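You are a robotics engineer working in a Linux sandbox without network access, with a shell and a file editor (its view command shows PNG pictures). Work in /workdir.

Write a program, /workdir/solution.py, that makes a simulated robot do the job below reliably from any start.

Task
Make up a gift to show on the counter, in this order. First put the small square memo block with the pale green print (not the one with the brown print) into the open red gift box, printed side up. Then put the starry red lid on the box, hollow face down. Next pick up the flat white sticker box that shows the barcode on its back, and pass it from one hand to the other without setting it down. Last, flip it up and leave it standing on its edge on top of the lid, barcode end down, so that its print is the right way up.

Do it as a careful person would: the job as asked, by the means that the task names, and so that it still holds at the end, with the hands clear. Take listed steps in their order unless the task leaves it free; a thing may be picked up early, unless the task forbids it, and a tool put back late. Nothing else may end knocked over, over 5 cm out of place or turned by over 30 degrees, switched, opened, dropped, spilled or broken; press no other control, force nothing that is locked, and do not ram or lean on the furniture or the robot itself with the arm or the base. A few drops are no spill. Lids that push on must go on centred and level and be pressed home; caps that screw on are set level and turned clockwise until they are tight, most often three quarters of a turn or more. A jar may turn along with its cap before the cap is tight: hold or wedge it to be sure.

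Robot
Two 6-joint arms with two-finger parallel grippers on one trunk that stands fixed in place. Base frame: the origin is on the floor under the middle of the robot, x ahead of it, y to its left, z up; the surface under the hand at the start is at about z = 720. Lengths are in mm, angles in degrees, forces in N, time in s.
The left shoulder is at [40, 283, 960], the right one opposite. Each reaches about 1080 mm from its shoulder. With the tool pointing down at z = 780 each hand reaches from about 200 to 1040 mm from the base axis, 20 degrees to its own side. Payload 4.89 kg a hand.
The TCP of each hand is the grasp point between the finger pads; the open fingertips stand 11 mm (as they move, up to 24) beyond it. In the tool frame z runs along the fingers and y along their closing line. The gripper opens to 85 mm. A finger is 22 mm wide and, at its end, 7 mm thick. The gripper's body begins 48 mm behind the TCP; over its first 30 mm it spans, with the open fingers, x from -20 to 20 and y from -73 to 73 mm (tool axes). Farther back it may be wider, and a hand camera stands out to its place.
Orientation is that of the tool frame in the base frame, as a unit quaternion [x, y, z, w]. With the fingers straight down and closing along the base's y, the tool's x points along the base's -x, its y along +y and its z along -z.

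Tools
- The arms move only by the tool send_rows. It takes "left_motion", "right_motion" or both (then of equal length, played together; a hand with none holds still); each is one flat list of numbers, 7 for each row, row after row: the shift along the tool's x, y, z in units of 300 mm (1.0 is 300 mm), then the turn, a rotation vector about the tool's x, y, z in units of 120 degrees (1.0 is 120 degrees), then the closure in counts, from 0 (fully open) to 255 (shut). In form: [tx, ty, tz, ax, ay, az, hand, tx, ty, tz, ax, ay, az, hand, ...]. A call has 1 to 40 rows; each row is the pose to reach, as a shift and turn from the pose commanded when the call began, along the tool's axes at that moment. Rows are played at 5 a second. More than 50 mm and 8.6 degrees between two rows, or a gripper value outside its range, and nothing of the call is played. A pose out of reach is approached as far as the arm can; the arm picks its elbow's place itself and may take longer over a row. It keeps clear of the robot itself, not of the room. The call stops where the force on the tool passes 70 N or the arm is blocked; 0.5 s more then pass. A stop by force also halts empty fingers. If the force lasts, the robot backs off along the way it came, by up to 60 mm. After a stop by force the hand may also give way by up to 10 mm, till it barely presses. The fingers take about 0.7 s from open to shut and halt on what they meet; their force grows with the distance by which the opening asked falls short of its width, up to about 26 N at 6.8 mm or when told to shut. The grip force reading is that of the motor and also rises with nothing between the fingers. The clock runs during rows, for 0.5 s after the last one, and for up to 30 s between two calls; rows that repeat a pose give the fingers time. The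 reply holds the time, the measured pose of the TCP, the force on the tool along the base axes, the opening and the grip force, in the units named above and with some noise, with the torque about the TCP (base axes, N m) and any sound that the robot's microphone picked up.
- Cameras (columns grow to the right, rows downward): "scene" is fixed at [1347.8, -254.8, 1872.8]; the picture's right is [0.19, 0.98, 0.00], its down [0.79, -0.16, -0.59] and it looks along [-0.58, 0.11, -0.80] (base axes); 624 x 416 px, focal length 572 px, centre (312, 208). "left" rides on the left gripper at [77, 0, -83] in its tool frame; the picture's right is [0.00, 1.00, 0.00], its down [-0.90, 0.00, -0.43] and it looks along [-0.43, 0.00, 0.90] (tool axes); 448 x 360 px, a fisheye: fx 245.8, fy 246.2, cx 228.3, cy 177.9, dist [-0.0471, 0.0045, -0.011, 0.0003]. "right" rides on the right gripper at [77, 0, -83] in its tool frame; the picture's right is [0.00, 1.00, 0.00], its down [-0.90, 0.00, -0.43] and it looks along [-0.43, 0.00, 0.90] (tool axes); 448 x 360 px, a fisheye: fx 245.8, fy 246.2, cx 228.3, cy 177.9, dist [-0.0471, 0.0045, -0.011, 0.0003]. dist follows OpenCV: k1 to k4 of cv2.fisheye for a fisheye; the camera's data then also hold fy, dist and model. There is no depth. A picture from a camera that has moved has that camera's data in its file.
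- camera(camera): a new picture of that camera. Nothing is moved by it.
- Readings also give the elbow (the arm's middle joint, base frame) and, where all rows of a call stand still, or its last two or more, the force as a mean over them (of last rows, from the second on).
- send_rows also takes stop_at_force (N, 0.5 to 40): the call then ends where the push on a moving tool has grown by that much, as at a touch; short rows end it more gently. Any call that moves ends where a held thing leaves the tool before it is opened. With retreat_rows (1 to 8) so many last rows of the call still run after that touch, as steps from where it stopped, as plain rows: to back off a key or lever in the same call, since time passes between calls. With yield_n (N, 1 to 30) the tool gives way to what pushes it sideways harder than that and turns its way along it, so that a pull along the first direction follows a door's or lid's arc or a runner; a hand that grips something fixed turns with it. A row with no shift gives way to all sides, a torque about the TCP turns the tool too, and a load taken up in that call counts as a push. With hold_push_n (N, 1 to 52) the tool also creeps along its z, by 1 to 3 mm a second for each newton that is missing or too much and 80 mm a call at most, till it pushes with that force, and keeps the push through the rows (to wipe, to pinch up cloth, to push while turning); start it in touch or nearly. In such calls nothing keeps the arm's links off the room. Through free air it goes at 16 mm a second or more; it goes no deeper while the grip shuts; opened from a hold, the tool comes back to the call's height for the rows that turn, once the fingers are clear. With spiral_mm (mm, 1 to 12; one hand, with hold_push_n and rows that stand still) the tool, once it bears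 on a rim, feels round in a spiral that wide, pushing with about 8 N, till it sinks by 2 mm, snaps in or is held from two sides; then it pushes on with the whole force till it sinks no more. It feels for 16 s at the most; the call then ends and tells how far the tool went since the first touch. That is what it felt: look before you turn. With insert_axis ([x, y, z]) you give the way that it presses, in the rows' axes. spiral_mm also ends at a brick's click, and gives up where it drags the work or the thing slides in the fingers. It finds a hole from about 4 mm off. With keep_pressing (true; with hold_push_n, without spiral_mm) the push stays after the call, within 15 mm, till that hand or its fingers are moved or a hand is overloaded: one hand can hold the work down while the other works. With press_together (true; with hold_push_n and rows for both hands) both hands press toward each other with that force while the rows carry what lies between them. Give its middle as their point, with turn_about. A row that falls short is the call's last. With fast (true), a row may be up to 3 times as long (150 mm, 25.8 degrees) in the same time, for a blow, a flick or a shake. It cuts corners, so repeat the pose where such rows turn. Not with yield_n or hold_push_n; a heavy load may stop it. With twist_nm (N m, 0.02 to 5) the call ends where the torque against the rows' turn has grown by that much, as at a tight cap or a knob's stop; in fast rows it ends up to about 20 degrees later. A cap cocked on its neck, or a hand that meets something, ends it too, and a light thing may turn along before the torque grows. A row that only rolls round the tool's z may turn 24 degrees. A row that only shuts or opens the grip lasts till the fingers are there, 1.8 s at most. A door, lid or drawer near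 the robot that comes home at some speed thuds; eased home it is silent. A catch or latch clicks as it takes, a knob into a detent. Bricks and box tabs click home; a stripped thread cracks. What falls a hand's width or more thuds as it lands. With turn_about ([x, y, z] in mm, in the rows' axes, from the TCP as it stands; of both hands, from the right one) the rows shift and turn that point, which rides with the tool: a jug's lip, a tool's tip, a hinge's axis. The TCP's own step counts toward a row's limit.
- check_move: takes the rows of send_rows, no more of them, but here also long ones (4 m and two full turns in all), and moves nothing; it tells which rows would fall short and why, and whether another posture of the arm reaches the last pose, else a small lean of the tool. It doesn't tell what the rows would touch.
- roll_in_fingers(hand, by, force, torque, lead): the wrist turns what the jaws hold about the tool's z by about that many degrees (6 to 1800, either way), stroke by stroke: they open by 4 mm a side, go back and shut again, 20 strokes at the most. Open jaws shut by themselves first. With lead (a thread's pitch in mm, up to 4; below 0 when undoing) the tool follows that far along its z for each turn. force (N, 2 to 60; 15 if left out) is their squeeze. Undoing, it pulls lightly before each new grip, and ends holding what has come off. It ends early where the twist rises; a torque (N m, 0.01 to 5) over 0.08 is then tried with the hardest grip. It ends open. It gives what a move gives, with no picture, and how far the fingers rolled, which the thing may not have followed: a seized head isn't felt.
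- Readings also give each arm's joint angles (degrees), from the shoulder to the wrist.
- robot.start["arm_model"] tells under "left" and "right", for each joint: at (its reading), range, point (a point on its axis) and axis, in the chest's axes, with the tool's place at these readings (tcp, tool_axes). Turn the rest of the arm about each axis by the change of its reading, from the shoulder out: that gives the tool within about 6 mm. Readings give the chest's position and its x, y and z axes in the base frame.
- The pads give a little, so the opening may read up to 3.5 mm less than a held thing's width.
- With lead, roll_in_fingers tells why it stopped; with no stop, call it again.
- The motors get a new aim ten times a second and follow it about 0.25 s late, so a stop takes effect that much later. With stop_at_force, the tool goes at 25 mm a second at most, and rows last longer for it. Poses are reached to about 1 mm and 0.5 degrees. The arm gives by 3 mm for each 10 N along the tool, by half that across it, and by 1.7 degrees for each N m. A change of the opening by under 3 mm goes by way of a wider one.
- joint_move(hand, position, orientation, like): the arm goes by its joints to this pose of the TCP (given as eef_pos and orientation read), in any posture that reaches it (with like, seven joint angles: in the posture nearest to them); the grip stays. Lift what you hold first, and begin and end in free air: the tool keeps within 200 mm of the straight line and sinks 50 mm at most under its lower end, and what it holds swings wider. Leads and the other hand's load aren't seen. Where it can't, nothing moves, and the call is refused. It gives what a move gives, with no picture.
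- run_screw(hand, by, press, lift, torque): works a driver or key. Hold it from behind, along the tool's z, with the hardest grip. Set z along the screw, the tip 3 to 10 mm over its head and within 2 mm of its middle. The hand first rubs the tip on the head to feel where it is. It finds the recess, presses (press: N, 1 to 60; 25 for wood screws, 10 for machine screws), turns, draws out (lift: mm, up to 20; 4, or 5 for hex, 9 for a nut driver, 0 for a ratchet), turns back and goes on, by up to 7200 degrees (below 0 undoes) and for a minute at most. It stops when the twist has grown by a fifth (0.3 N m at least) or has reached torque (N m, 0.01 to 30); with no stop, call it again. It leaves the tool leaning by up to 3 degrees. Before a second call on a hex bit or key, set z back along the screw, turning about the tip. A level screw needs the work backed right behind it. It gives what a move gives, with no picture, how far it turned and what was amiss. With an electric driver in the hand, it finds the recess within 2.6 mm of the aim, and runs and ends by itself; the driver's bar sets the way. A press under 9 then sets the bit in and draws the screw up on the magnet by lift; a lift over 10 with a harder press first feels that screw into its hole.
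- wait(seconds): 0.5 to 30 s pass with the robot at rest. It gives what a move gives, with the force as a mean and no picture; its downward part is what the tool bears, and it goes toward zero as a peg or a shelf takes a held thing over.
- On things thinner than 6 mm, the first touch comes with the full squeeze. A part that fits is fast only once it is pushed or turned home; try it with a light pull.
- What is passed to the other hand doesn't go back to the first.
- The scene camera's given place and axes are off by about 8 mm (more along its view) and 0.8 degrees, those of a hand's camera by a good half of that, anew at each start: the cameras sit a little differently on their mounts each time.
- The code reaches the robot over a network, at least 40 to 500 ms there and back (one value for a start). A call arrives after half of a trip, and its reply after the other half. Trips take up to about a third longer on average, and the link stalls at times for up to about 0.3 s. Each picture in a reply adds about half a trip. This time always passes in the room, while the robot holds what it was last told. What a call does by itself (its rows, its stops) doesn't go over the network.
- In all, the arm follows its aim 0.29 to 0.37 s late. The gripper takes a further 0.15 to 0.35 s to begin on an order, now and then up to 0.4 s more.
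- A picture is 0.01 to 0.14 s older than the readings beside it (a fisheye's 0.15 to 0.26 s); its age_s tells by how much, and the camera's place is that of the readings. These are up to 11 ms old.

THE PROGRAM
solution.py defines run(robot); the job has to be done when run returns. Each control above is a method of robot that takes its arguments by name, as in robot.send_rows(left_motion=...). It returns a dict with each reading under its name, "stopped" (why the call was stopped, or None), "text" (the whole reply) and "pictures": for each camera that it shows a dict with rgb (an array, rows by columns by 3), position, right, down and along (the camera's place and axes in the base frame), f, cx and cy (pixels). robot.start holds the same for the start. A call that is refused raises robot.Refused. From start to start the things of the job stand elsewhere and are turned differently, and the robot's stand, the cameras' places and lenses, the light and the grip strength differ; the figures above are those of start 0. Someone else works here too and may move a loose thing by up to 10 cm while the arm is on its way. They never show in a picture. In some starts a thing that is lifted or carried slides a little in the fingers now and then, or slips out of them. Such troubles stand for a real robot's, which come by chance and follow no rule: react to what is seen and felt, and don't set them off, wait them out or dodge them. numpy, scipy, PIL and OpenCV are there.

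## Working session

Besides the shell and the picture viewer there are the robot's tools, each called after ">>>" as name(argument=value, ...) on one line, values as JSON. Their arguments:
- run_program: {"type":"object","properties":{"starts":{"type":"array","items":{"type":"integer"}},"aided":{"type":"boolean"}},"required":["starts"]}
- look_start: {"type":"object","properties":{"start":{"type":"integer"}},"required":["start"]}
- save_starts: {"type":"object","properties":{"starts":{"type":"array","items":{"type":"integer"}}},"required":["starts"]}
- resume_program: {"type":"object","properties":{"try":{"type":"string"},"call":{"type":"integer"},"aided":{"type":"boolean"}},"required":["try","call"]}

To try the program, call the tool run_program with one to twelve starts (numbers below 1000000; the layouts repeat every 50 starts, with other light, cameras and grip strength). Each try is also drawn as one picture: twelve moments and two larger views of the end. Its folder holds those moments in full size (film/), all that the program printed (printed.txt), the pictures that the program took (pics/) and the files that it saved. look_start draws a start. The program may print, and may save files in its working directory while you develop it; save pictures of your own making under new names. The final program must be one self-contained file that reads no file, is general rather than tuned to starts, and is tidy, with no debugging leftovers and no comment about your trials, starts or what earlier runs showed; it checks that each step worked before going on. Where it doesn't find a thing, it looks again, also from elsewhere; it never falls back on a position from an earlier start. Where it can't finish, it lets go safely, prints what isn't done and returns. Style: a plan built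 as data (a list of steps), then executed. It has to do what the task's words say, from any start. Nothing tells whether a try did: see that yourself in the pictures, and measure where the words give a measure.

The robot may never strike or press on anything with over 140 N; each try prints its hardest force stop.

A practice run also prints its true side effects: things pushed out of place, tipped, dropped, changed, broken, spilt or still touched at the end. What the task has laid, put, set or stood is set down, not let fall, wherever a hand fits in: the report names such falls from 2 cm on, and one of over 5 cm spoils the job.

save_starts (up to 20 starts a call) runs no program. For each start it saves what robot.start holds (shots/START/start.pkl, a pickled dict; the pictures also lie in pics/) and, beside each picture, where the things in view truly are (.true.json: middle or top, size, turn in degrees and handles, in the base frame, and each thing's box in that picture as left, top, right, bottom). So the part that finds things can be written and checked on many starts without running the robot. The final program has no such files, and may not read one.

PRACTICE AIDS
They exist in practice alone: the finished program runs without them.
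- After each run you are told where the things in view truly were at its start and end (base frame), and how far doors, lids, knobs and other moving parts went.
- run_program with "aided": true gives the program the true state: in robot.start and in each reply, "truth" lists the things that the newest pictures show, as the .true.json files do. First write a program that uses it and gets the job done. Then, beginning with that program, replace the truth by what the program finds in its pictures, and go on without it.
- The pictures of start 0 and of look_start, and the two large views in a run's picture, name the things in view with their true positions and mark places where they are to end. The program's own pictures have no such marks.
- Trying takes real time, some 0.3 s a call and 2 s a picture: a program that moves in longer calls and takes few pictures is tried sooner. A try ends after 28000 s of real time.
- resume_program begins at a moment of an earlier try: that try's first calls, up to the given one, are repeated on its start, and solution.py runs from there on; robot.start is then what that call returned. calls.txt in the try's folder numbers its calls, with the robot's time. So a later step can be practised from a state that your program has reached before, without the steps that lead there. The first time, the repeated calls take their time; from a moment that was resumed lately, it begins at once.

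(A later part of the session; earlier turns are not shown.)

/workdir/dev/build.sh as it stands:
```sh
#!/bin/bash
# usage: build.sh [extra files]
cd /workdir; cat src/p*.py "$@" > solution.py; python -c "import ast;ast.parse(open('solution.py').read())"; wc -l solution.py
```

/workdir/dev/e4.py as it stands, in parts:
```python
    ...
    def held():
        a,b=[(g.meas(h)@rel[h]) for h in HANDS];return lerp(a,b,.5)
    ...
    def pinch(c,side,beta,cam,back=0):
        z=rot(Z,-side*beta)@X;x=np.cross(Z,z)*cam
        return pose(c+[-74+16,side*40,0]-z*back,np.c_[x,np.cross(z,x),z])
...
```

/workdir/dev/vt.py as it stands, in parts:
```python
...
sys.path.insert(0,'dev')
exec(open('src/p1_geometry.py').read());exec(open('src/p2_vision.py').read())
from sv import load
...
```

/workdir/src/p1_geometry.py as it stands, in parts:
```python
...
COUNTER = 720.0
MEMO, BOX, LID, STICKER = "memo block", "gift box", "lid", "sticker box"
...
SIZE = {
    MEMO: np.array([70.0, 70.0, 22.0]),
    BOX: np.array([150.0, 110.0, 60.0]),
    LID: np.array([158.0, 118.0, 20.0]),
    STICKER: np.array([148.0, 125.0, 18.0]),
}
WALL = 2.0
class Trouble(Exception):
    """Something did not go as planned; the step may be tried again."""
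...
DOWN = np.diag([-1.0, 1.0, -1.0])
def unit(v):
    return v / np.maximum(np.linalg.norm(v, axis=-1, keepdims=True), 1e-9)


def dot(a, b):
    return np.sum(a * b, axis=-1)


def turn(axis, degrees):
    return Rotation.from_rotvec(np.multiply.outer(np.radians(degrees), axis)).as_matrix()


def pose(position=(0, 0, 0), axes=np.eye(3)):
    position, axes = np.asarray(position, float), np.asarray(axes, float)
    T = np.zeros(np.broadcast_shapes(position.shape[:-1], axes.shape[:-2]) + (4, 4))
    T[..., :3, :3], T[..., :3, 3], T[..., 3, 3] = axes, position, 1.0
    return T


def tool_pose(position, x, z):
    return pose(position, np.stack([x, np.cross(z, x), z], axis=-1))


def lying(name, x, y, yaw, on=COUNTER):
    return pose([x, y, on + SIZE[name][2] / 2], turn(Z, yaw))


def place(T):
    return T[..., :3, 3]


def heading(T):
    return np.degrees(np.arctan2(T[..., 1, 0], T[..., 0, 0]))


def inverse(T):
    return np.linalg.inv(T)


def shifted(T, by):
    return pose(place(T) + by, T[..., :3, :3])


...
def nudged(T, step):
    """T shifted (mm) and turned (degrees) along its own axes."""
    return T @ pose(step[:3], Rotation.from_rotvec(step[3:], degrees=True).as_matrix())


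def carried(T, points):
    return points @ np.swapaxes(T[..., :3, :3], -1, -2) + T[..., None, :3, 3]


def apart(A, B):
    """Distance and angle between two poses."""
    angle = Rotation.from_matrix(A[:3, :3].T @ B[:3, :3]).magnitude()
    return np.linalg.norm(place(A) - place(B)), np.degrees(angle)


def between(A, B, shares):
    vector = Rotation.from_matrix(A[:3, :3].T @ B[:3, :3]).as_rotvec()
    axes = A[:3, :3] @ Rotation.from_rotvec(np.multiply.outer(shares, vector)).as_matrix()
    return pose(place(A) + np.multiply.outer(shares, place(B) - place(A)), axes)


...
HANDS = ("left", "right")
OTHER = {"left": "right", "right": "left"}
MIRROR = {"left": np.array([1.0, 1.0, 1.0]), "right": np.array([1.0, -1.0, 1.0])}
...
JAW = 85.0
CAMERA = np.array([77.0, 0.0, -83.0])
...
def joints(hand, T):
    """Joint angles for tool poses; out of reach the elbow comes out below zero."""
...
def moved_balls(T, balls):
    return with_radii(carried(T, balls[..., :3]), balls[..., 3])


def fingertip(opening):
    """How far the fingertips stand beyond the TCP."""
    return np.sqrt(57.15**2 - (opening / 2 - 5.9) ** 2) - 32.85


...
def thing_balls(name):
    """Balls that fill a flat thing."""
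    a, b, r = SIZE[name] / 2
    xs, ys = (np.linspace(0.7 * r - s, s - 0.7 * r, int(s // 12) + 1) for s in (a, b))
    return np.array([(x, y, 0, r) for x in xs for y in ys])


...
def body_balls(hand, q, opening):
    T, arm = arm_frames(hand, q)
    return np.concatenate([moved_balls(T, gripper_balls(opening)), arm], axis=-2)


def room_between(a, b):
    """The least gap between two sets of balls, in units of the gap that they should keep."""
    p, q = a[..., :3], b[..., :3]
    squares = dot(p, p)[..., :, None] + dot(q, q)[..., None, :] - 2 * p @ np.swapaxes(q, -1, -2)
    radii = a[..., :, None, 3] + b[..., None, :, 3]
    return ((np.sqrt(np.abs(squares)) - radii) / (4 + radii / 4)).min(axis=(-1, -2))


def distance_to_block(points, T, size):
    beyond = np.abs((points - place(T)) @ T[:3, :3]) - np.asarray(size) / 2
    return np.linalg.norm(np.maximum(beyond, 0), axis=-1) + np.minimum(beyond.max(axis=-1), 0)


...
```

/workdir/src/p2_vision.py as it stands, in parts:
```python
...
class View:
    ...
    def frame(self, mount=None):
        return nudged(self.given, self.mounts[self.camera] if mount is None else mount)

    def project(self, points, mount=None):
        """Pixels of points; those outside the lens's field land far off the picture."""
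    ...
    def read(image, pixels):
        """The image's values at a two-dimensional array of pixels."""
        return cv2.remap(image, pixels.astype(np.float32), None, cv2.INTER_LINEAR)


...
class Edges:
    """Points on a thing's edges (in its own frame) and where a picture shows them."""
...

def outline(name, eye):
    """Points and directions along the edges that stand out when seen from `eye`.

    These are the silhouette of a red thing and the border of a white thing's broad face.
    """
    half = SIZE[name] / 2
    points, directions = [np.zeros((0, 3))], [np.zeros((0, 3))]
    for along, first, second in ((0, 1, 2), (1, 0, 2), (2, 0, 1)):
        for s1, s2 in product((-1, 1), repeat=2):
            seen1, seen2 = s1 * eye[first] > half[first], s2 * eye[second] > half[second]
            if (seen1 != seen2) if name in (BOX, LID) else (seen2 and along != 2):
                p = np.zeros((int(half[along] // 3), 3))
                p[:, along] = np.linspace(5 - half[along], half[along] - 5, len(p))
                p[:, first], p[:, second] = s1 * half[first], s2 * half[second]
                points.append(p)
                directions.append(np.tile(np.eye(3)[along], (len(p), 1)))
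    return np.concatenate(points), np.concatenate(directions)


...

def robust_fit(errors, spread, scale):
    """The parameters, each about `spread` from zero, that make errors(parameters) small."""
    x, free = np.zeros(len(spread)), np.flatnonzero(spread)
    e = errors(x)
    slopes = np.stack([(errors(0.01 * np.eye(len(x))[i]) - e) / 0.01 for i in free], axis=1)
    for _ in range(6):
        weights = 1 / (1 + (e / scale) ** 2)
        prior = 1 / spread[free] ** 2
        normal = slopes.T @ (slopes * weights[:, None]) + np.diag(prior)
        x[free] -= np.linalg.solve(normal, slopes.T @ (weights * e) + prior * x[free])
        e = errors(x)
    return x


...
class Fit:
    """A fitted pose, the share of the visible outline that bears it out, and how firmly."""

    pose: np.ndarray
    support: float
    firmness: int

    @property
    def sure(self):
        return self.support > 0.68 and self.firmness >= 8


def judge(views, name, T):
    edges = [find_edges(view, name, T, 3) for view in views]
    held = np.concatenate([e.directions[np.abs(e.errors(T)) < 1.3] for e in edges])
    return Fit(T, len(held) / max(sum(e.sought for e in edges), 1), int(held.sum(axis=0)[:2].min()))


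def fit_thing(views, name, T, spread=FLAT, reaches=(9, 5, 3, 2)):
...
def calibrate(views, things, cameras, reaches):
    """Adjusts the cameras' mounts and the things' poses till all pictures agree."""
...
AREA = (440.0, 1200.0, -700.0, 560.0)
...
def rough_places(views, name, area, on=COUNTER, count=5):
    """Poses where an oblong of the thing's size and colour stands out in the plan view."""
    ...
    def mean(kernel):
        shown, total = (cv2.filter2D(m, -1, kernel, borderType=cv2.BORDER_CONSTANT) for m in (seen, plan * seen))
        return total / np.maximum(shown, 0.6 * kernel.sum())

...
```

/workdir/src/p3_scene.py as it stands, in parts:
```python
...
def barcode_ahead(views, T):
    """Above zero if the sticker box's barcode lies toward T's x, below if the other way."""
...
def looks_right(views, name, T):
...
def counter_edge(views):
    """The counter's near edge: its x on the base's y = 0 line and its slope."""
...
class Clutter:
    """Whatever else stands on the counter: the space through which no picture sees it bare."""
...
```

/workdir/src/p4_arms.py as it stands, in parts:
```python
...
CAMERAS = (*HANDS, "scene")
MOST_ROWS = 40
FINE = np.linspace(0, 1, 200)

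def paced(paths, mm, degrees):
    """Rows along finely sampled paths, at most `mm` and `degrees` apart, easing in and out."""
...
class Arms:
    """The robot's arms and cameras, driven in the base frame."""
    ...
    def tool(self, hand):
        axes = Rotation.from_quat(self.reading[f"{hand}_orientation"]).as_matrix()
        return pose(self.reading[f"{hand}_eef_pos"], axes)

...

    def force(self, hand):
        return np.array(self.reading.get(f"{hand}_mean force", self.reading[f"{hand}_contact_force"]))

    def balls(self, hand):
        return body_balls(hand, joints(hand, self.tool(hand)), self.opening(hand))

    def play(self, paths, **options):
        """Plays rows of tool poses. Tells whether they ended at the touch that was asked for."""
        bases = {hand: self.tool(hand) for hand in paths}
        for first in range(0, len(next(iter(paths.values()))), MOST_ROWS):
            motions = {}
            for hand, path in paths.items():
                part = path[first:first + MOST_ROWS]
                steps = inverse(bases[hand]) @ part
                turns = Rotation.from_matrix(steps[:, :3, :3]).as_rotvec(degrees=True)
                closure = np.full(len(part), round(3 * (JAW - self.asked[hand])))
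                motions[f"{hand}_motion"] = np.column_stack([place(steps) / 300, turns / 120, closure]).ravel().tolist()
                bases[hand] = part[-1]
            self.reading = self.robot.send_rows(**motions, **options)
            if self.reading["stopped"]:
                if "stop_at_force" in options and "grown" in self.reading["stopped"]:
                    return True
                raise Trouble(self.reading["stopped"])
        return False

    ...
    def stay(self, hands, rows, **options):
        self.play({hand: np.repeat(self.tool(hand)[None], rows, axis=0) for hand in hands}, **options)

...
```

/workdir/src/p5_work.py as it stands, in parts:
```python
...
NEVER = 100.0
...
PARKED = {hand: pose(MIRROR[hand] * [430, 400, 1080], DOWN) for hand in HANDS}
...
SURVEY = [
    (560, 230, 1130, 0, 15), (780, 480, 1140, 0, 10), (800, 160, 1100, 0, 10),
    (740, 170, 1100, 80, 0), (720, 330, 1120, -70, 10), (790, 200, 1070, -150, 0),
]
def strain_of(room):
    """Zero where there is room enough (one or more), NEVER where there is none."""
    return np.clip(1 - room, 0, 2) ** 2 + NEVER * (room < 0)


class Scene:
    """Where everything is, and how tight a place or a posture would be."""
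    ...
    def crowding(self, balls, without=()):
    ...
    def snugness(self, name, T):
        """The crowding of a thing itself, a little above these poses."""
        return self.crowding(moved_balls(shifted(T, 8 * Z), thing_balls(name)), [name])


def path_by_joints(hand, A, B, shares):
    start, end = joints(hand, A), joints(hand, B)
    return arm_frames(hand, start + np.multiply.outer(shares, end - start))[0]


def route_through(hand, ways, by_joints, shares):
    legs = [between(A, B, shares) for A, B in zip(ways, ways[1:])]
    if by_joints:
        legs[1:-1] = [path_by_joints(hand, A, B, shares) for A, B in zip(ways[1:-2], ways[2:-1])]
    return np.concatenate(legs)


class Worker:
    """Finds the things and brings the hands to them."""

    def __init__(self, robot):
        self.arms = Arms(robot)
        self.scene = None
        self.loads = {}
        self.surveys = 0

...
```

View /workdir/dev/v.png

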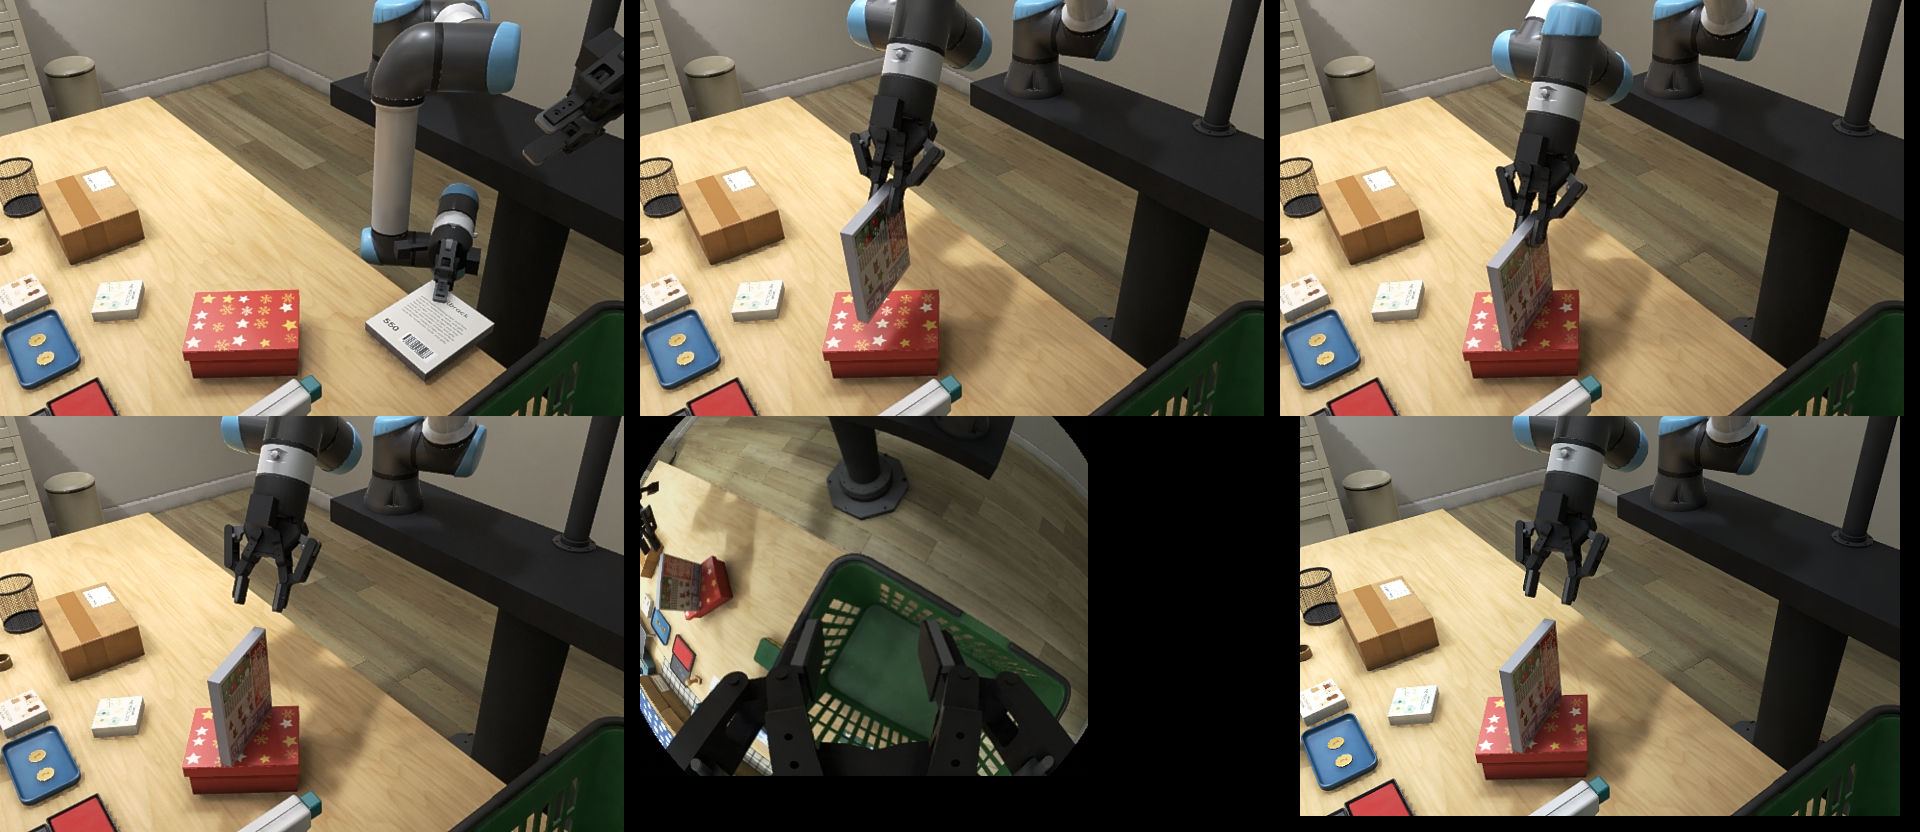

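```bash
cd /workdir; python - <<'EOF'
s=open('src/p2_vision.py').read()
a=s.index("def outline(");b=s.index("def robust_fit")
s=s[:a]+'''def outline(name, eye, whole):
    """Points and directions along the thing's silhouette, or else its broad face's border."""
    half = SIZE[name] / 2
    points, directions = [np.zeros((0, 3))], [np.zeros((0, 3))]
    for along, first, second in ((0, 1, 2), (1, 0, 2), (2, 0, 1)):
        for s1, s2 in product((-1, 1), repeat=2):
            seen1, seen2 = s1 * eye[first] > half[first], s2 * eye[second] > half[second]
            if (seen1 != seen2) if whole else (seen2 and along != 2):
                p = np.zeros((int(half[along] // 3), 3))
                p[:, along] = np.linspace(5 - half[along], half[along] - 5, len(p))
                p[:, first], p[:, second] = s1 * half[first], s2 * half[second]
                points.append(p)
                directions.append(np.tile(np.eye(3)[along], (len(p), 1)))
    return np.concatenate(points), np.concatenate(directions)


def find_edges(view, name, T, reach):
    """Seeks the thing's edges within `reach` pixels of where the pose T puts them."""
    red = name in (BOX, LID)
    white = not red and T[2, 2] > 0.7
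    points, directions = outline(name, carried(inverse(T), place(view.frame())[None])[0], not white)
    if not len(points):
        return Edges(view, points, np.zeros((0, 2)), np.zeros((0, 2)), directions, 0)
    pixels = view.project(carried(T, points))
    normals = unit(view.project(carried(T, points + directions)) - pixels)[:, ::-1] * [1, -1]
    inward = points * [0.9, 0.9, 1.0 if white else 0.9]
    normals *= np.sign(dot(normals, pixels - view.project(carried(T, inward))))[:, None]
    offsets = np.arange(-reach - 3, reach + 3.1, 0.5)
    lines = pixels[:, None] + offsets[:, None] * normals[:, None]
    visible = view.read(view.clear, lines).min(axis=1) > 0.99
    colours = view.read(view.rgb, lines)
    steps = (colours[:, :-2] - colours[:, 2:])[:, 3:-3]
    fall, fitting = np.linalg.norm(steps, axis=-1), True
    if red:
        tone = view.read(view.redness, lines)
        inner, outer = tone[:, :-8], tone[:, 8:]
        fitting = (inner > 0.03) & (outer < np.minimum(inner - 0.06, 0.16))
        visible &= outer.min(axis=1) < 0.16
    elif white:
        fitting = (view.read(view.paleness, lines)[:, :-8] > 0.68) & (colours[:, :-8, 2] > 72)
        fall = steps[..., 2]
    offsets = offsets[4:-4]
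    merit = np.where(fitting & (np.abs(offsets) <= reach), fall, 0) / (1 + (offsets / (1.5 * reach)) ** 2)
    best = np.clip(merit.argmax(axis=1), 2, len(offsets) - 3)
    rows = np.arange(len(best))
    window = best[:, None] + np.arange(-2, 3)
    weights = np.maximum(fall[rows[:, None], window] - 0.4 * fall[rows, best][:, None], 0) + 1e-9
    shift = (weights * offsets[window]).sum(axis=1) / weights.sum(axis=1)
    good = visible & (merit[rows, best] > 6.5)
    found = pixels + shift[:, None] * normals
    return Edges(view, points[good], normals[good], found[good], directions[good], int(visible.sum()))


'''+s[b:]
s=s.replace('''    support: float
    firmness: int

    @property
    def sure(self):
        return self.support > 0.68 and self.firmness >= 8
''','''    support: float
    firmness: int
    sought: int

    @property
    def sure(self):
        return self.support > 0.68 and self.firmness >= 8

    @property
    def refuted(self):
        return self.support < 0.5 and self.sought > 25
''').replace('''    return Fit(T, len(held) / max(sum(e.sought for e in edges), 1), int(held.sum(axis=0)[:2].min()))''','''    sought = sum(e.sought for e in edges)
    return Fit(T, len(held) / max(sought, 1), int(held.sum(axis=0)[:2].min()), sought)''')
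s=s.replace('''"""A fitted pose, the share of the visible outline that bears it out, and how firmly."""''','''"""A pose and how the pictures bear it out.

    Of the outline's points that are in sight (`sought`), the share `support` lies on an
    edge; `firmness` counts these along whichever of its two main directions has fewer.
    """''')
open('src/p2_vision.py','w').write(s)

s=open('src/p4_arms.py').read()
s=s.replace("FINE = np.linspace(0, 1, 200)","FINE = np.linspace(0, 1, 600)")
s=s.replace('''"grown" in self.reading''','''"as was asked" in self.reading''')
a=s.index("    def force(self");b=s.index("    def balls(self")
s=s[:a]+'''    def wrench(self, about):
        """The force on both tools together, and its moment (N mm) about a point."""
        self.reading = reading = self.robot.wait(seconds=0.6)
        forces = {hand: np.array(reading.get(f"{hand}_mean force", reading[f"{hand}_contact_force"])) for hand in HANDS}
        moments = [1000 * np.array(reading[f"{hand}_moment"]) + np.cross(place(self.tool(hand)) - about, force)
                   for hand, force in forces.items()]
        return np.concatenate([sum(forces.values()), sum(moments)])

'''+s[b:]
open('src/p4_arms.py','w').write(s)

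s=open('src/p5_work.py').read()
head=s[:s.index("class Worker")]
open('src/p5_work.py','w').write(head.rstrip()+'''


def search(views, name, area, others, on=COUNTER, strict=True):
    """The pose of the thing lying at that height within the area, or None."""
    def taken(T):
        return any(other != name and np.linalg.norm(place(T) - place(at)) < 50 for other, at in others.items())

    fits = [fit_thing(views, name, T) for T in rough_places(views, name, area, on) if not taken(T)]
    fits = [fit for fit in fits if (fit.sure or not strict) and looks_right(views, name, fit.pose)]
    if not fits:
        return None
    T = max(fits, key=lambda fit: fit.support).pose
    return nudged(T, [0, 0, 0, 0, 0, 180]) if name == STICKER and barcode_ahead(views, T) < 0 else T


def make_out(views, overview):
    """Finds the things, calibrates the cameras on them and returns the scene."""
    for strict, names in ((False, (LID, BOX, STICKER)), (True, (LID, BOX, STICKER, MEMO))):
        things = {}
        for name in names:
            T = search(views, name, AREA, things, strict=strict)
            if T is not None:
                things[name] = T
            elif strict:
                raise Trouble(f"the {name} is not found")
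        if things:
            calibrate(views, things, HANDS, (3, 2) if strict else (9, 5, 3, 2))
    calibrate(views + overview, things, ["scene"], (16, 9, 5, 3, 2))
    edge = counter_edge(views)
    return Scene(things, edge, Clutter(views + overview, things, edge))
''')
EOF
cat > src/p6_moves.py <<'EOF'


# ------------------------------------------------------------------------------- holds

FINGER_WIDTH, FINGER_THICKNESS = 22.0, 7.0
RISE = 75.0


@dataclass
class Holds:
    """Ways to hold a thing: for each hand in it, tool poses in the thing's frame and openings."""

    name: str
    grips: dict
    openings: dict

    @classmethod
    def of(cls, name, ways):
        """From a list of {hand: (grip, opening)}."""
        return cls(name, *({hand: np.array([way[hand][i] for way in ways]) for hand in ways[0]} for i in (0, 1)))

    def __getitem__(self, which):
        return Holds(self.name, *({hand: values[which] for hand, values in part.items()}
                                  for part in (self.grips, self.openings)))

    def way(self, index):
        return {hand: (self.grips[hand][index], self.openings[hand][index]) for hand in self.grips}

    def strain(self, scene, poses):
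        """The strain of each hold (rows) with the thing at each of the poses (columns)."""
        tools = {hand: poses @ grips[:, None] for hand, grips in self.grips.items()}
        strain = sum(scene.strain(hand, T, self.openings[hand][:, None], [self.name]) for hand, T in tools.items())
        if len(tools) == 2:
            rows, columns = np.nonzero(strain < NEVER)
            both = [body_balls(hand, joints(hand, T[rows, columns]), self.openings[hand][rows])
                    for hand, T in tools.items()]
            strain[rows, columns] += strain_of(room_between(*both))
        return strain

    def lifting_strain(self, scene, poses):
        return np.maximum(self.strain(scene, poses), self.strain(scene, shifted(poses, RISE * Z)))

    def backed(self, distance):
        return Holds(self.name, {hand: backed(T, distance) for hand, T in self.grips.items()}, self.openings)


def tip_corners(axes, opening):
    """The fingertips' outer corners, from the TCP."""
    return np.array([(x * FINGER_WIDTH / 2, y * (opening / 2 + FINGER_THICKNESS), fingertip(opening))
                     for x, y in product((-1, 1), repeat=2)]) @ axes.T


def memo_holds(hand):
    """Grips on two sides of the memo block, the tool leaning about the line of closing."""
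    ways = []
    for side, lean in product(range(0, 360, 90), range(-48, 49, 12)):
        axes = turn(Z, side) @ turn(Y, lean) @ DOWN
        height = 4 - SIZE[MEMO][2] / 2 - tip_corners(axes, SIZE[MEMO][0])[:, 2].min()
        ways.append({hand: (pose(-8 * axes[:, 2] * [1, 1, 0] + height * Z, axes), SIZE[MEMO][0] + 10)})
    return Holds.of(MEMO, ways)


def top_holds(name, hand):
    """Both fingertips set on the middle of the thing's top."""
    opening, ways = min(60.0, SIZE[name][1] - 30), []
    for side, lean in product(range(0, 360, 15), (0, -15, 15, -30, 30)):
        axes = turn(Z, side) @ turn(Y, lean) @ DOWN
        tips = tip_corners(axes, opening)
        touch = tips[tips[:, 2] < tips[:, 2].min() + 0.5].mean(axis=0)
        ways.append({hand: (pose(Z * SIZE[name][2] / 2 - touch, axes), opening)})
    return Holds.of(name, ways)


def lid_grip(side, lean, tilt, roll, opening, gap):
    """Fingertips against the middle of a wall, the tool leaning outward and tilting along it."""
    axes = turn(X, tilt) @ turn(Y, lean) @ turn(Z, roll) @ DOWN
    tips = tip_corners(axes, opening)
    touch = tips[tips[:, 0] < tips[:, 0].min() + 0.5].mean(axis=0)
    wall = np.abs(turn(Z, side) @ X) @ SIZE[LID] / 2
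    height = max(3 - SIZE[LID][2] / 2 - tips[:, 2].min(), -touch[2])
    return pose(axes=turn(Z, side)) @ pose([wall + gap - touch[0], -touch[1], height], axes), opening


def lid_holds(gap):
    """One hand bears on a wall with open fingers, the other opposite it with open or shut ones."""
    broad = [(lean, 0, 0, JAW) for lean in (26, 18, 34)]
    narrow = [(14, tilt, roll, 0.0) for tilt in (-15, 15, -30, 30, -45, 45) for roll in (-90, 90)]
    styles = [*product(broad, broad), *product(broad, narrow), *product(narrow, broad)]
    return Holds.of(LID, [{"left": lid_grip(side, *left, gap), "right": lid_grip(side + 180, *right, gap)}
                          for left, right in styles for side in range(0, 360, 90)])


def sticker_holds(hand):
    """Pinches round the sticker box's rim, the tool lying in its plane."""
    ways = []
    for side, along, slant, flip in product(range(0, 360, 90), (0, -21, 21, -42, 42), range(-45, 46, 15), (-1, 1)):
        out = turn(Z, side) @ X
        z = turn(Z, slant) @ -out
        position = out * (np.abs(out) @ SIZE[STICKER] / 2 - (15 if side % 180 == 0 else 9)) + along * np.cross(Z, out)
        ways.append({hand: (tool_pose(position, flip * np.cross(Z, z), z), 44.0)})
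    return Holds.of(STICKER, ways)


# ------------------------------------------------------------------------------ places


def free_spots(scene, name, count=160):
    """Poses spread over the open counter where the thing could be set down."""
    shares = np.outer(np.arange(1, 6 * count), [0.8191725, 0.6710436, 0.5497005]) % 1
    spots = scene.edge @ pose(shares * [260, 700, 0] + [SIZE[name][0] * 0.6 + 15, -420, SIZE[name][2] / 2],
                              turn(Z, 360 * shares[:, 2]))
    padded = moved_balls(shifted(spots, 25 * Z), thing_balls(name) + [0, 0, 0, 8])
    return spots[scene.crowding(padded, [name]) < 0.3][:count]


def places_in_box(scene):
    """Poses of the memo block on the box's floor."""
    floor = WALL + SIZE[MEMO][2] / 2 - SIZE[BOX][2] / 2
    return np.array([scene.things[BOX] @ pose([0, aside, floor], turn(Z, side + skew))
                     for aside, skew, side in product((0, -7, 7), (0, -10, 10), range(0, 360, 90))])


LID_ON_BOX = pose([0, 0, (SIZE[BOX][2] - SIZE[LID][2]) / 2 + WALL])


def seats_on_box(scene):
    return scene.things[BOX] @ LID_ON_BOX @ pose(axes=turn(Z, np.array([0, 180])))


def standing_on(T, height):
    """Poses of the sticker box on its barcode end, at a height over T, and how far across T each is."""
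    yaws = np.arange(0, 360, 15)
    poses = T @ pose([0, 0, height + SIZE[STICKER][0] / 2], turn(Z, yaws) @ turn(Y, 90))
    return poses, 1.5 * np.cos(np.radians(yaws)) ** 8


def stands_on_lid(scene):
    return standing_on(scene.things[LID], SIZE[LID][2] / 2)


def slid(scene, name, offsets):
    """The thing's poses after sliding by these offsets, and how tight the way there is."""
    T = scene.things[name]
    sweep = shifted(T, np.multiply.outer(np.linspace(0.1, 1, 10), offsets))
    return sweep[-1], np.maximum(scene.snugness(name, sweep).max(axis=0) - scene.snugness(name, T), 0)


# -------------------------------------------------------------- choosing the next move

AGAIN = 3.0
TOO_TIGHT = 40.0


@dataclass
class Move:
    """Take a thing with one of the holds and bring it to the target."""

    strain: float
    kind: str
    holds: Holds
    index: int
    target: np.ndarray


def best_moves(table, kind, holds, targets, count=1):
    cells = zip(*np.unravel_index(np.argsort(table, axis=None, kind="stable")[:count], table.shape))
    return [Move(table[row, column], kind, holds, row, targets[column]) for row, column in cells]


def slides(scene, name, targets, faults):
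    """For each hand, the best way to draw the thing over the counter to one of the targets."""
    start, moves = scene.things[name], []
    order = np.argsort(faults)[:8]
    targets, faults = targets[order], faults[order]
    for hand in HANDS:
        holds = top_holds(name, hand)
        lines = holds.grips[hand][:, :3, 1] @ start[:3, :3].T
        askew = (lines @ unit(place(targets) - place(start)).T) ** 2 + (1 + holds.grips[hand][:, 2:3, 2])
        table = holds.lifting_strain(scene, start[None]) + holds.lifting_strain(scene, targets) + 2 * askew + faults
        moves += best_moves(table, "slide", holds, targets)
    return moves


def ways_to(scene, holds, goals, faults=0.0):
    """Moves toward the goals: straight there, to a spot to change hold at, or a slide first."""
    name, start = holds.name, scene.things[holds.name]
    firsts = holds.lifting_strain(scene, start[None])
    ends = holds.lifting_strain(scene, goals) + faults
    moves = best_moves(firsts + ends, "put", holds, goals, 12)
    if moves[0].strain < AGAIN / 2:
        return moves
    takers, finishers = (np.argsort(strains.min(axis=1), kind="stable")[:24] for strains in (firsts, ends))
    last = ends.min(axis=1, keepdims=True)

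    spots = free_spots(scene, name)
    onward = (holds[finishers].lifting_strain(scene, spots) + last[finishers]).min(axis=0)
    detour = sum(np.linalg.norm(place(spots) - place(T), axis=-1) for T in (start, goals[0])) / 500
    table = firsts[takers] + holds[takers].lifting_strain(scene, spots) + onward + detour + AGAIN
    moves += best_moves(table, "shift", holds[takers], spots, 12)

    offsets = np.array([turn(Z, angle) @ X * far for far, angle in product((40, 80, 130), range(0, 360, 30))])
    targets, tight = slid(scene, name, offsets)
    inside = carried(inverse(scene.edge), place(targets))[:, 0] > SIZE[name][0] / 2
    onward = (holds.lifting_strain(scene, targets) + np.minimum(last, last.min() + AGAIN + 1)).min(axis=0)
    return moves + slides(scene, name, targets, onward + tight + NEVER * ~inside + AGAIN
                          + np.linalg.norm(offsets, axis=1) / 300)


def easiest(moves, what):
    move = min(moves, key=lambda move: move.strain)
    if move.strain > TOO_TIGHT:
        raise Trouble(f"no way to {what}")
    return move
EOF
cat > src/p7_worker.py <<'EOF'


# -------------------------------------------------------------------------- the worker

HOVER = 110.0
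SQUEEZE = {"hold_push_n": 16, "press_together": True}


class Worker:
    """Keeps track of the things and brings the hands to them.

    `loads` gives, for each hand that holds something, its name and its pose in the tool's frame.
    """

    def __init__(self, robot):
        self.arms = Arms(robot)
        self.scene = None
        self.loads = {}
        self.lost = set()
        self.surveys = 0
        self.closed = False
        self.receiver = None

    # What the hands hold.

    def holder(self, name):
        return next((hand for hand, (held, _) in self.loads.items() if held == name), None)

    def load_pose(self, hand):
        return self.arms.tool(hand) @ self.loads[hand][1]

    def load_balls(self, hand, tools):
        name, seat = self.loads[hand]
        return moved_balls(tools @ seat, thing_balls(name))

    def obstacle(self, hand):
        """The balls of an arm and of what it holds."""
        loads = [self.load_balls(hand, self.arms.tool(hand))] if hand in self.loads else []
        return np.concatenate([self.arms.balls(hand), *loads])

    def take(self, hand, name, T):
        self.loads[hand] = name, inverse(self.arms.tool(hand)) @ T
        self.scene.things.pop(name, None)

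    def leave(self, hand):
        name = self.loads[hand][0]
        self.scene.things[name] = self.load_pose(hand)
        del self.loads[hand]

    def gripping(self, hand, name):
        return abs(self.arms.opening(hand) - (SIZE[MEMO][0] if name == MEMO else SIZE[name][2]) + 1) < 4.5

    def check_grip(self, hand):
        name = self.loads[hand][0]
        if not self.gripping(hand, name):
            raise Trouble(f"the {name} is not in the {hand} hand")

    def grasp(self, hand, name, T):
        self.arms.grip(hand, SIZE[MEMO][0] - 12 if name == MEMO else 0.0)
        self.arms.stay([hand], 2)
        if not self.gripping(hand, name):
            raise Trouble(f"the {hand} hand missed the {name}")
        self.take(hand, name, T)

    # Moving.

    def travel(self, hand, goal, opening=None):
        """Takes the hand to the goal by the freest of several routes."""
        arms, scene = self.arms, self.scene
        start, beside = arms.tool(hand), self.obstacle(OTHER[hand])
        width = arms.opening(hand) if opening is None else opening
        options = []
        for first, last, by_joints, via in product((0, 80, 180, 300), (0, 80, 180, 300), (0, 1), (0, 1)):
            ways = [start, shifted(start, first * Z), *[PARKED[hand]] * via, shifted(goal, last * Z), goal]
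            route = route_through(hand, ways, by_joints, np.linspace(0, 1, 16))
            strain = scene.strain(hand, route, width, beside=beside)
            if hand in self.loads:
                balls = self.load_balls(hand, route)
                strain += scene.crowding(balls) + strain_of(room_between(balls, beside))
            swings = np.abs(np.diff(joints(hand, route), axis=0)).max(axis=1)
            worst = max(strain.max() - max(strain[0], strain[-1]), 0) + NEVER * (swings.max() > 45)
            tilting = by_joints * (hand in self.loads)
            options.append((worst + strain.mean() + swings.sum() / 400 + tilting, worst, ways, by_joints))
        _, worst, ways, by_joints = min(options, key=lambda option: option[0])
        if worst > TOO_TIGHT:
            raise Trouble(f"no free way for the {hand} hand")
        if opening is not None:
            arms.asked[hand] = opening
        speeds = (25, 5) if hand in self.loads else (42, 7.5)
        arms.play(paced({hand: route_through(hand, ways, by_joints, FINE)}, *speeds))
        distance, angle = apart(arms.tool(hand), goal)
        if distance > 8 or angle > 4:
            raise Trouble(f"the {hand} hand fell short")
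        if hand in self.loads:
            self.check_grip(hand)

    def park(self, *hands):
        for hand in hands:
            if max(apart(self.arms.tool(hand), PARKED[hand])) > 10:
                self.travel(hand, PARKED[hand], JAW)

    def feel_way(self, goals, mm=5.0):
        """A slow straight move that should meet nothing; at a touch it goes back."""
        starts = {hand: self.arms.tool(hand) for hand in goals}
        if self.arms.move(goals, mm, 2.0, stop_at_force=5):
            self.arms.move(starts, 15)
            raise Trouble("a hand met something on its way")

    def touch_down(self, hand, goal, early, force=3):
        """Goes down until the hand or its load bears; tells how far above the goal that was."""
        arms, start = self.arms, self.arms.tool(hand)
        touched = (arms.move({hand: shifted(goal, 7 * Z)}, 5.0, 2.0, stop_at_force=force + 1)
                   or arms.move({hand: shifted(goal, -9 * Z)}, 1.5, 1.0, stop_at_force=force))
        height = place(arms.tool(hand))[2] - place(goal)[2]
        if not touched or height > early:
            arms.move({hand: start}, 15)
            raise Trouble(f"the {hand} hand found no footing where it was expected")
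        return height

    def withdraw(self, hand, distance=70.0):
        """Opens an empty hand a little and draws it out of where it is."""
        arms, start = self.arms, self.arms.tool(hand)
        ways = [unit(a * Z - b * start[:3, 2]) * distance for a, b in ((0, 1), (1, 1), (1, 0))]
        paths = np.array([shifted(start, np.outer(np.linspace(0.1, 1, 10), way)) for way in ways])
        strains = self.scene.strain(hand, paths, arms.opening(hand), beside=self.obstacle(OTHER[hand]))
        arms.move({hand: paths[strains.sum(axis=1).argmin(), -1]}, 12)

    # Looking.

    def look(self, cameras):
        return self.arms.look(cameras, [self.load_balls(hand, self.arms.tool(hand)) for hand in self.loads])

    def survey_views(self):
        """Pictures from high over the counter, from other places at each call."""
        arms, views = self.arms, []
        offset = turn(Z, 130 * self.surveys) @ [35, 0, 20] * min(self.surveys, 1)
        self.surveys += 1
        arms.asked = dict.fromkeys(HANDS, JAW)
        arms.move({hand: pose([*place(arms.tool(hand))[:2], 1100], arms.tool(hand)[:3, :3]) for hand in HANDS})
        stations = [{hand: pose(m * np.add(position, offset), turn(Z, m[1] * yaw) @ turn(Y, -lean) @ DOWN)
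                     for hand, m in MIRROR.items()} for *position, yaw, lean in SURVEY]
        for goals in [*stations, PARKED]:
            paths = {hand: path_by_joints(hand, arms.tool(hand), goals[hand], FINE) for hand in HANDS}
            arms.play(paced(paths, 42, 7.5))
            views += self.look(["scene"] if goals is PARKED else HANDS)
        return views[:-1], views[-1:]

    def go_look(self, hand, T, distance=290.0):
        """Brings the hand's camera to where it faces the broad side of a thing at T."""
        axes = np.array([turn(Z, yaw) @ turn(Y, -lean) @ DOWN
                         for yaw, lean in product(range(0, 360, 20), (-30, -10, 10, 30, 45))])
        sight = axes @ unit(np.array([-0.2, 0, 1]))
        tools = pose(place(T) - distance * sight - axes @ CAMERA, axes)
        strain = self.scene.strain(hand, tools, JAW, beside=self.obstacle(OTHER[hand]))
        swing = np.abs(joints(hand, tools) - joints(hand, self.arms.tool(hand))).max(axis=-1)
        self.travel(hand, tools[np.argmin(strain + 4 * (1 - np.abs(sight @ T[:3, 2])) + swing / 150)], JAW)

    def locate(self, name, views, area=None):
        """Updates the thing's pose from these pictures; tells whether they show it."""
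        things = self.scene.things
        x, y, z = place(things[name])
        fit = fit_thing(views, name, things[name])
        others = {other: T for other, T in things.items() if other not in self.lost and not self.closed}
        T = fit.pose if fit.sure and name not in self.lost else search(
            views, name, area or (x - 250, x + 250, y - 250, y + 250), others, z - SIZE[name][2] / 2)
        if T is None:
            return False
        things[name] = T
        self.lost.discard(name)
        if name == LID and self.closed:
            things[BOX] = T @ inverse(LID_ON_BOX)
        return True

    def notice_moves(self, views):
        for name, T in list(self.scene.things.items()):
            if not (name == BOX and self.closed) and judge(views, name, T).refuted:
                self.locate(name, views)

    def glance(self, name, hands):
        """Looks at a thing again; tells whether it is still about where it was."""
        before, views = self.scene.things[name], self.look([*hands, "scene"])
        seen = self.locate(name, views[:-1])
        self.notice_moves(views)
        if not seen and not self.locate(name, views):
            self.lost.add(name)
            raise Trouble(f"the {name} is not where it was")
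        distance, angle = apart(before, self.scene.things[name])
        return distance < 8 and angle < 5

    def find_lost(self):
        """Seeks what is lost, first near where it was, then all over the counter."""
        free = [hand for hand in HANDS if hand not in self.loads]
        for name in list(self.lost):
            views = []
            for hand in free:
                self.go_look(hand, self.scene.things[name], 380)
                views += self.look([hand])
                self.park(hand)
            views += self.look(["scene"])
            self.notice_moves(views)
            if self.locate(name, views) or self.locate(name, views, AREA):
                continue
            if self.loads or not self.locate(name, self.survey_views()[0], AREA):
                raise Trouble(f"the {name} is not found")

    def follow_load(self, hand, cameras):
        """Measures how the load has slid between the fingers."""
        name = self.loads[hand][0]
        fit = fit_thing(self.arms.look(cameras), name, self.load_pose(hand), reaches=(20, 12, 6, 3, 2))
        if fit.sure:
            self.take(hand, name, fit.pose)
        return fit.sure

    # Handling that several steps share.

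    def slide(self, move):
        """Draws a thing over the counter with the fingertips pressed on its top."""
        name, things = move.holds.name, self.scene.things
        (hand, (grip, opening)), = move.holds.way(move.index).items()
        self.park(OTHER[hand])
        self.travel(hand, backed(things[name] @ grip, HOVER), opening)
        if not self.glance(name, [hand]):
            return
        self.arms.move({hand: shifted(things[name] @ grip, 25 * Z)}, 20)
        self.touch_down(hand, things[name] @ grip, 8)
        way = (place(move.target) - place(things[name])) * [1, 1, 0]
        self.arms.move({hand: shifted(self.arms.tool(hand), way)}, 5, hold_push_n=5)
        things[name] = shifted(things[name], 0.95 * way)
        self.arms.move({hand: shifted(self.arms.tool(hand), 20 * Z)}, 8)
        self.arms.move({hand: backed(self.arms.tool(hand), HOVER - 20)}, 25)
        self.glance(name, [hand])

    def best_place(self, hand, places, faults, opening):
        name, seat = self.loads[hand]
        holds = Holds.of(name, [{hand: (inverse(seat), opening)}])
        table = holds.lifting_strain(self.scene, places) + faults
        return best_moves(table, "put", holds, places)[0]

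    def set_down(self, hand, target, opening, early):
        """Lowers the load onto what is under it, lets go and withdraws."""
        self.touch_down(hand, target @ inverse(self.loads[hand][1]), early)
        self.check_grip(hand)
        self.leave(hand)
        self.arms.grip(hand, opening)
        self.withdraw(hand, 95)

    def recover(self):
        """After trouble: notes what has slipped away, and gets empty hands into the open."""
        for hand, (name, _) in list(self.loads.items()):
            if name == LID or not self.gripping(hand, name):
                x, y, _ = place(self.load_pose(hand))
                yaw = heading(self.load_pose(hand))
                del self.loads[hand]
                if self.holder(name) is None:
                    self.scene.things[name] = lying(name, x, y, yaw)
                    self.lost.add(name)
        for hand in HANDS:
            if hand not in self.loads and place(self.arms.tool(hand))[2] < 1000:
                self.arms.grip(hand, min(JAW, self.arms.opening(hand) + 20))
                self.withdraw(hand)
EOF
cat > src/p8_steps.py <<'EOF'


# --------------------------------------------------------------------------- the steps


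def survey(work):
    work.scene = make_out(*work.survey_views())


def scene_is_known(work):
    return work.scene is not None


def pick_up_memo(work):
    scene = work.scene
    places = places_in_box(scene)
    faults = scene.snugness(MEMO, places)
    move = easiest([move for hand in HANDS for move in ways_to(scene, memo_holds(hand), places, faults)],
                   "take the memo block")
    if move.kind == "slide":
        return work.slide(move)
    (hand, (grip, _)), = move.holds.way(move.index).items()
    work.park(OTHER[hand])
    work.travel(hand, backed(scene.things[MEMO] @ grip, HOVER), JAW)
    if work.glance(MEMO, [hand]):
        work.arms.move({hand: backed(scene.things[MEMO] @ grip, 35)}, 20)
        work.feel_way({hand: scene.things[MEMO] @ grip})
        work.grasp(hand, MEMO, scene.things[MEMO])
        work.arms.move({hand: shifted(work.arms.tool(hand), RISE * Z)}, 15)
        work.check_grip(hand)


def pack_memo(work):
    scene, opening = work.scene, SIZE[MEMO][0] + 9
    if work.holder(MEMO) is None:
        pick_up_memo(work)
    hand = work.holder(MEMO)
    if hand is None:
        return

    def best_place():
        places = places_in_box(scene)
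        return work.best_place(hand, places, scene.snugness(MEMO, places), opening)

    def go_over(target):
        work.travel(hand, shifted(target, (RISE + 10) * Z) @ inverse(work.loads[hand][1]))

    move = best_place()
    if move.strain > AGAIN * 3:
        move = work.best_place(hand, free_spots(scene, MEMO), 0.0, JAW)
        go_over(move.target)
        return work.set_down(hand, move.target, JAW, 20)
    go_over(move.target)
    if work.glance(BOX, [hand]):
        target = min(places_in_box(scene), key=lambda T: sum(apart(T, move.target)))
        work.arms.move({hand: shifted(target, RISE * Z) @ inverse(work.loads[hand][1])}, 10)
        work.set_down(hand, target, opening, 20)


def memo_is_packed(work):
    """Whether the memo block lies in the box with its green print up."""
    things = work.scene.things
    if MEMO not in things or (MEMO not in work.lost and distance_to_block(place(things[MEMO]), things[BOX], SIZE[BOX]) > 0):
        return False
    hand = min(HANDS, key=lambda hand: np.linalg.norm(place(work.arms.tool(hand)) - place(things[BOX])))
    work.go_look(hand, things[BOX])
    views = work.look([hand])
    work.locate(BOX, views)
    x, y, _ = place(things[BOX])
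    T = search(views, MEMO, (x - 110, x + 110, y - 110, y + 110), {}, COUNTER + WALL)
    if T is None or distance_to_block(place(T), things[BOX], SIZE[BOX]) > 0:
        work.lost.add(MEMO)
        return False
    del things[MEMO]
    work.lost.discard(MEMO)
    return True


def lid_route(scene, holds, start, target):
    """The freest way to carry the lid to just over the target: its strain and its corners."""
    options = []
    for height, nearer in product((RISE, RISE + 25, RISE + 60), (0, 60, 130)):
        ends = [pose([*place(T)[:2], COUNTER + SIZE[LID][2] / 2 + height], turn(Z, heading(T))) for T in (start, target)]
        ways = [start, ends[0], shifted(between(*ends, 0.5), -nearer * X), ends[1], shifted(target, 28 * Z)]
        route = np.concatenate([between(A, B, np.linspace(0, 1, 10)) for A, B in zip(ways[1:3], ways[2:4])])
        strain = holds.strain(scene, route)[0] + scene.crowding(moved_balls(route, thing_balls(LID)), [LID])
        jumps = max(np.abs(np.diff(joints(hand, route @ grips[0]), axis=0)).max() for hand, grips in holds.grips.items())
        options.append((strain.max() + NEVER * (jumps > 45) + (height + nearer - RISE) / 150, ways))
    return min(options, key=lambda option: option[0])


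def held_lid(work):
    return between(*(work.load_pose(hand) for hand in HANDS), 0.5)


def carry_lid(work, target, mm=4.0):
    """Carries the lid between the hands, a few rows at a time, as long as it stays there."""
    arms = work.arms
    while True:
        lid = held_lid(work)
        seats = {hand: inverse(lid) @ arms.tool(hand) for hand in HANDS}
        distance = max(np.linalg.norm(place(target @ seat) - place(lid @ seat)) for seat in seats.values())
        rows = int(max(distance / mm, apart(lid, target)[1] / 2)) + 2
        path = between(lid, target, np.arange(1, rows + 1) / rows)[:10]
        arms.play({hand: path @ seat for hand, seat in seats.items()}, **SQUEEZE)
        if apart(*(work.load_pose(hand) for hand in HANDS))[0] > 6:
            raise Trouble("the lid slipped from between the hands")
        if apart(held_lid(work), path[-1])[0] > 8:
            raise Trouble("the lid cannot be carried further")
        if rows <= len(path):
            return


def squeeze_lid(work, move):
    """Takes the lid between the hands; tells whether it was still where it was planned for."""
    arms, things = work.arms, work.scene.things
    way = move.holds.way(move.index)
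    for hand in sorted(HANDS, key=lambda hand: np.linalg.norm(place(arms.tool(hand)) - place(things[LID]))):
        work.travel(hand, shifted(things[LID], RISE * Z) @ way[hand][0], way[hand][1])
    if not work.glance(LID, HANDS):
        return False
    lid = things[LID]
    arms.move({hand: shifted(lid, 30 * Z) @ grip for hand, (grip, _) in way.items()}, 15)
    work.feel_way({hand: lid @ grip for hand, (grip, _) in way.items()})
    across = unit((place(lid @ way["left"][0]) - place(lid @ way["right"][0])) @ lid[:3, :3])
    across = lid[:3, :3] @ np.round(across * [1, 1, 0])
    inward = {"left": -across, "right": across}
    arms.move({hand: shifted(lid @ grip, (LID_GAP - 0.5) * inward[hand]) for hand, (grip, _) in way.items()}, 2.5)
    arms.stay(HANDS, 8, **SQUEEZE)
    views = work.look(HANDS)
    fit = fit_thing(views, LID, lid, reaches=(14, 7, 3, 2))
    LOG("squeezed", err(fit.pose, lid), fit, [err(shifted(arms.tool(h) @ inverse(way[h][0]), -LID_GAP * inward[h]), lid) for h in HANDS])
    for hand in HANDS:
        work.take(hand, LID, fit.pose if fit.sure else lid)
    work.across = inverse(lid)[:3, :3] @ across
    return True


def release_lid(work):
    arms, lid = work.arms, held_lid(work)
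    across = lid[:3, :3] @ work.across
    for hand in HANDS:
        del work.loads[hand]
    work.scene.things[LID] = lid
    arms.move({hand: shifted(arms.tool(hand), (LID_GAP + 3) * MIRROR[hand][1] * across) for hand in HANDS}, 3)
    arms.move({hand: shifted(arms.tool(hand), RISE * Z) for hand in HANDS}, 15)


def follow_lid(work, views):
    fit = fit_thing(views, LID, held_lid(work), np.array([10, 10, 2, 2, 2, 3.0]), (20, 10, 5, 3, 2))
    LOG("in hand", err(fit.pose, held_lid(work)), fit)
    if fit.sure:
        for hand in HANDS:
            work.take(hand, LID, fit.pose)


def ease_over_rim(work, seat):
    """Lowers the lid past the box's rim, edging toward the side where it bears on it."""
    depth = SIZE[LID][2] - WALL
    for _ in range(7):
        carry_lid(work, shifted(seat, (depth + 4) * Z), 2)
        carry_lid(work, shifted(seat, (depth + 3) * Z), 1)
        free = work.arms.wrench(place(seat))
        carry_lid(work, shifted(seat, (depth - 4) * Z), 1)
        load = work.arms.wrench(place(seat)) - free
        LOG("rim", load.round(1), err(held_lid(work), seat))
        if load[2] < 3.5:
            return seat
        seat = shifted(seat, 1.7 * unit(np.array([-load[4], load[3], 0])))
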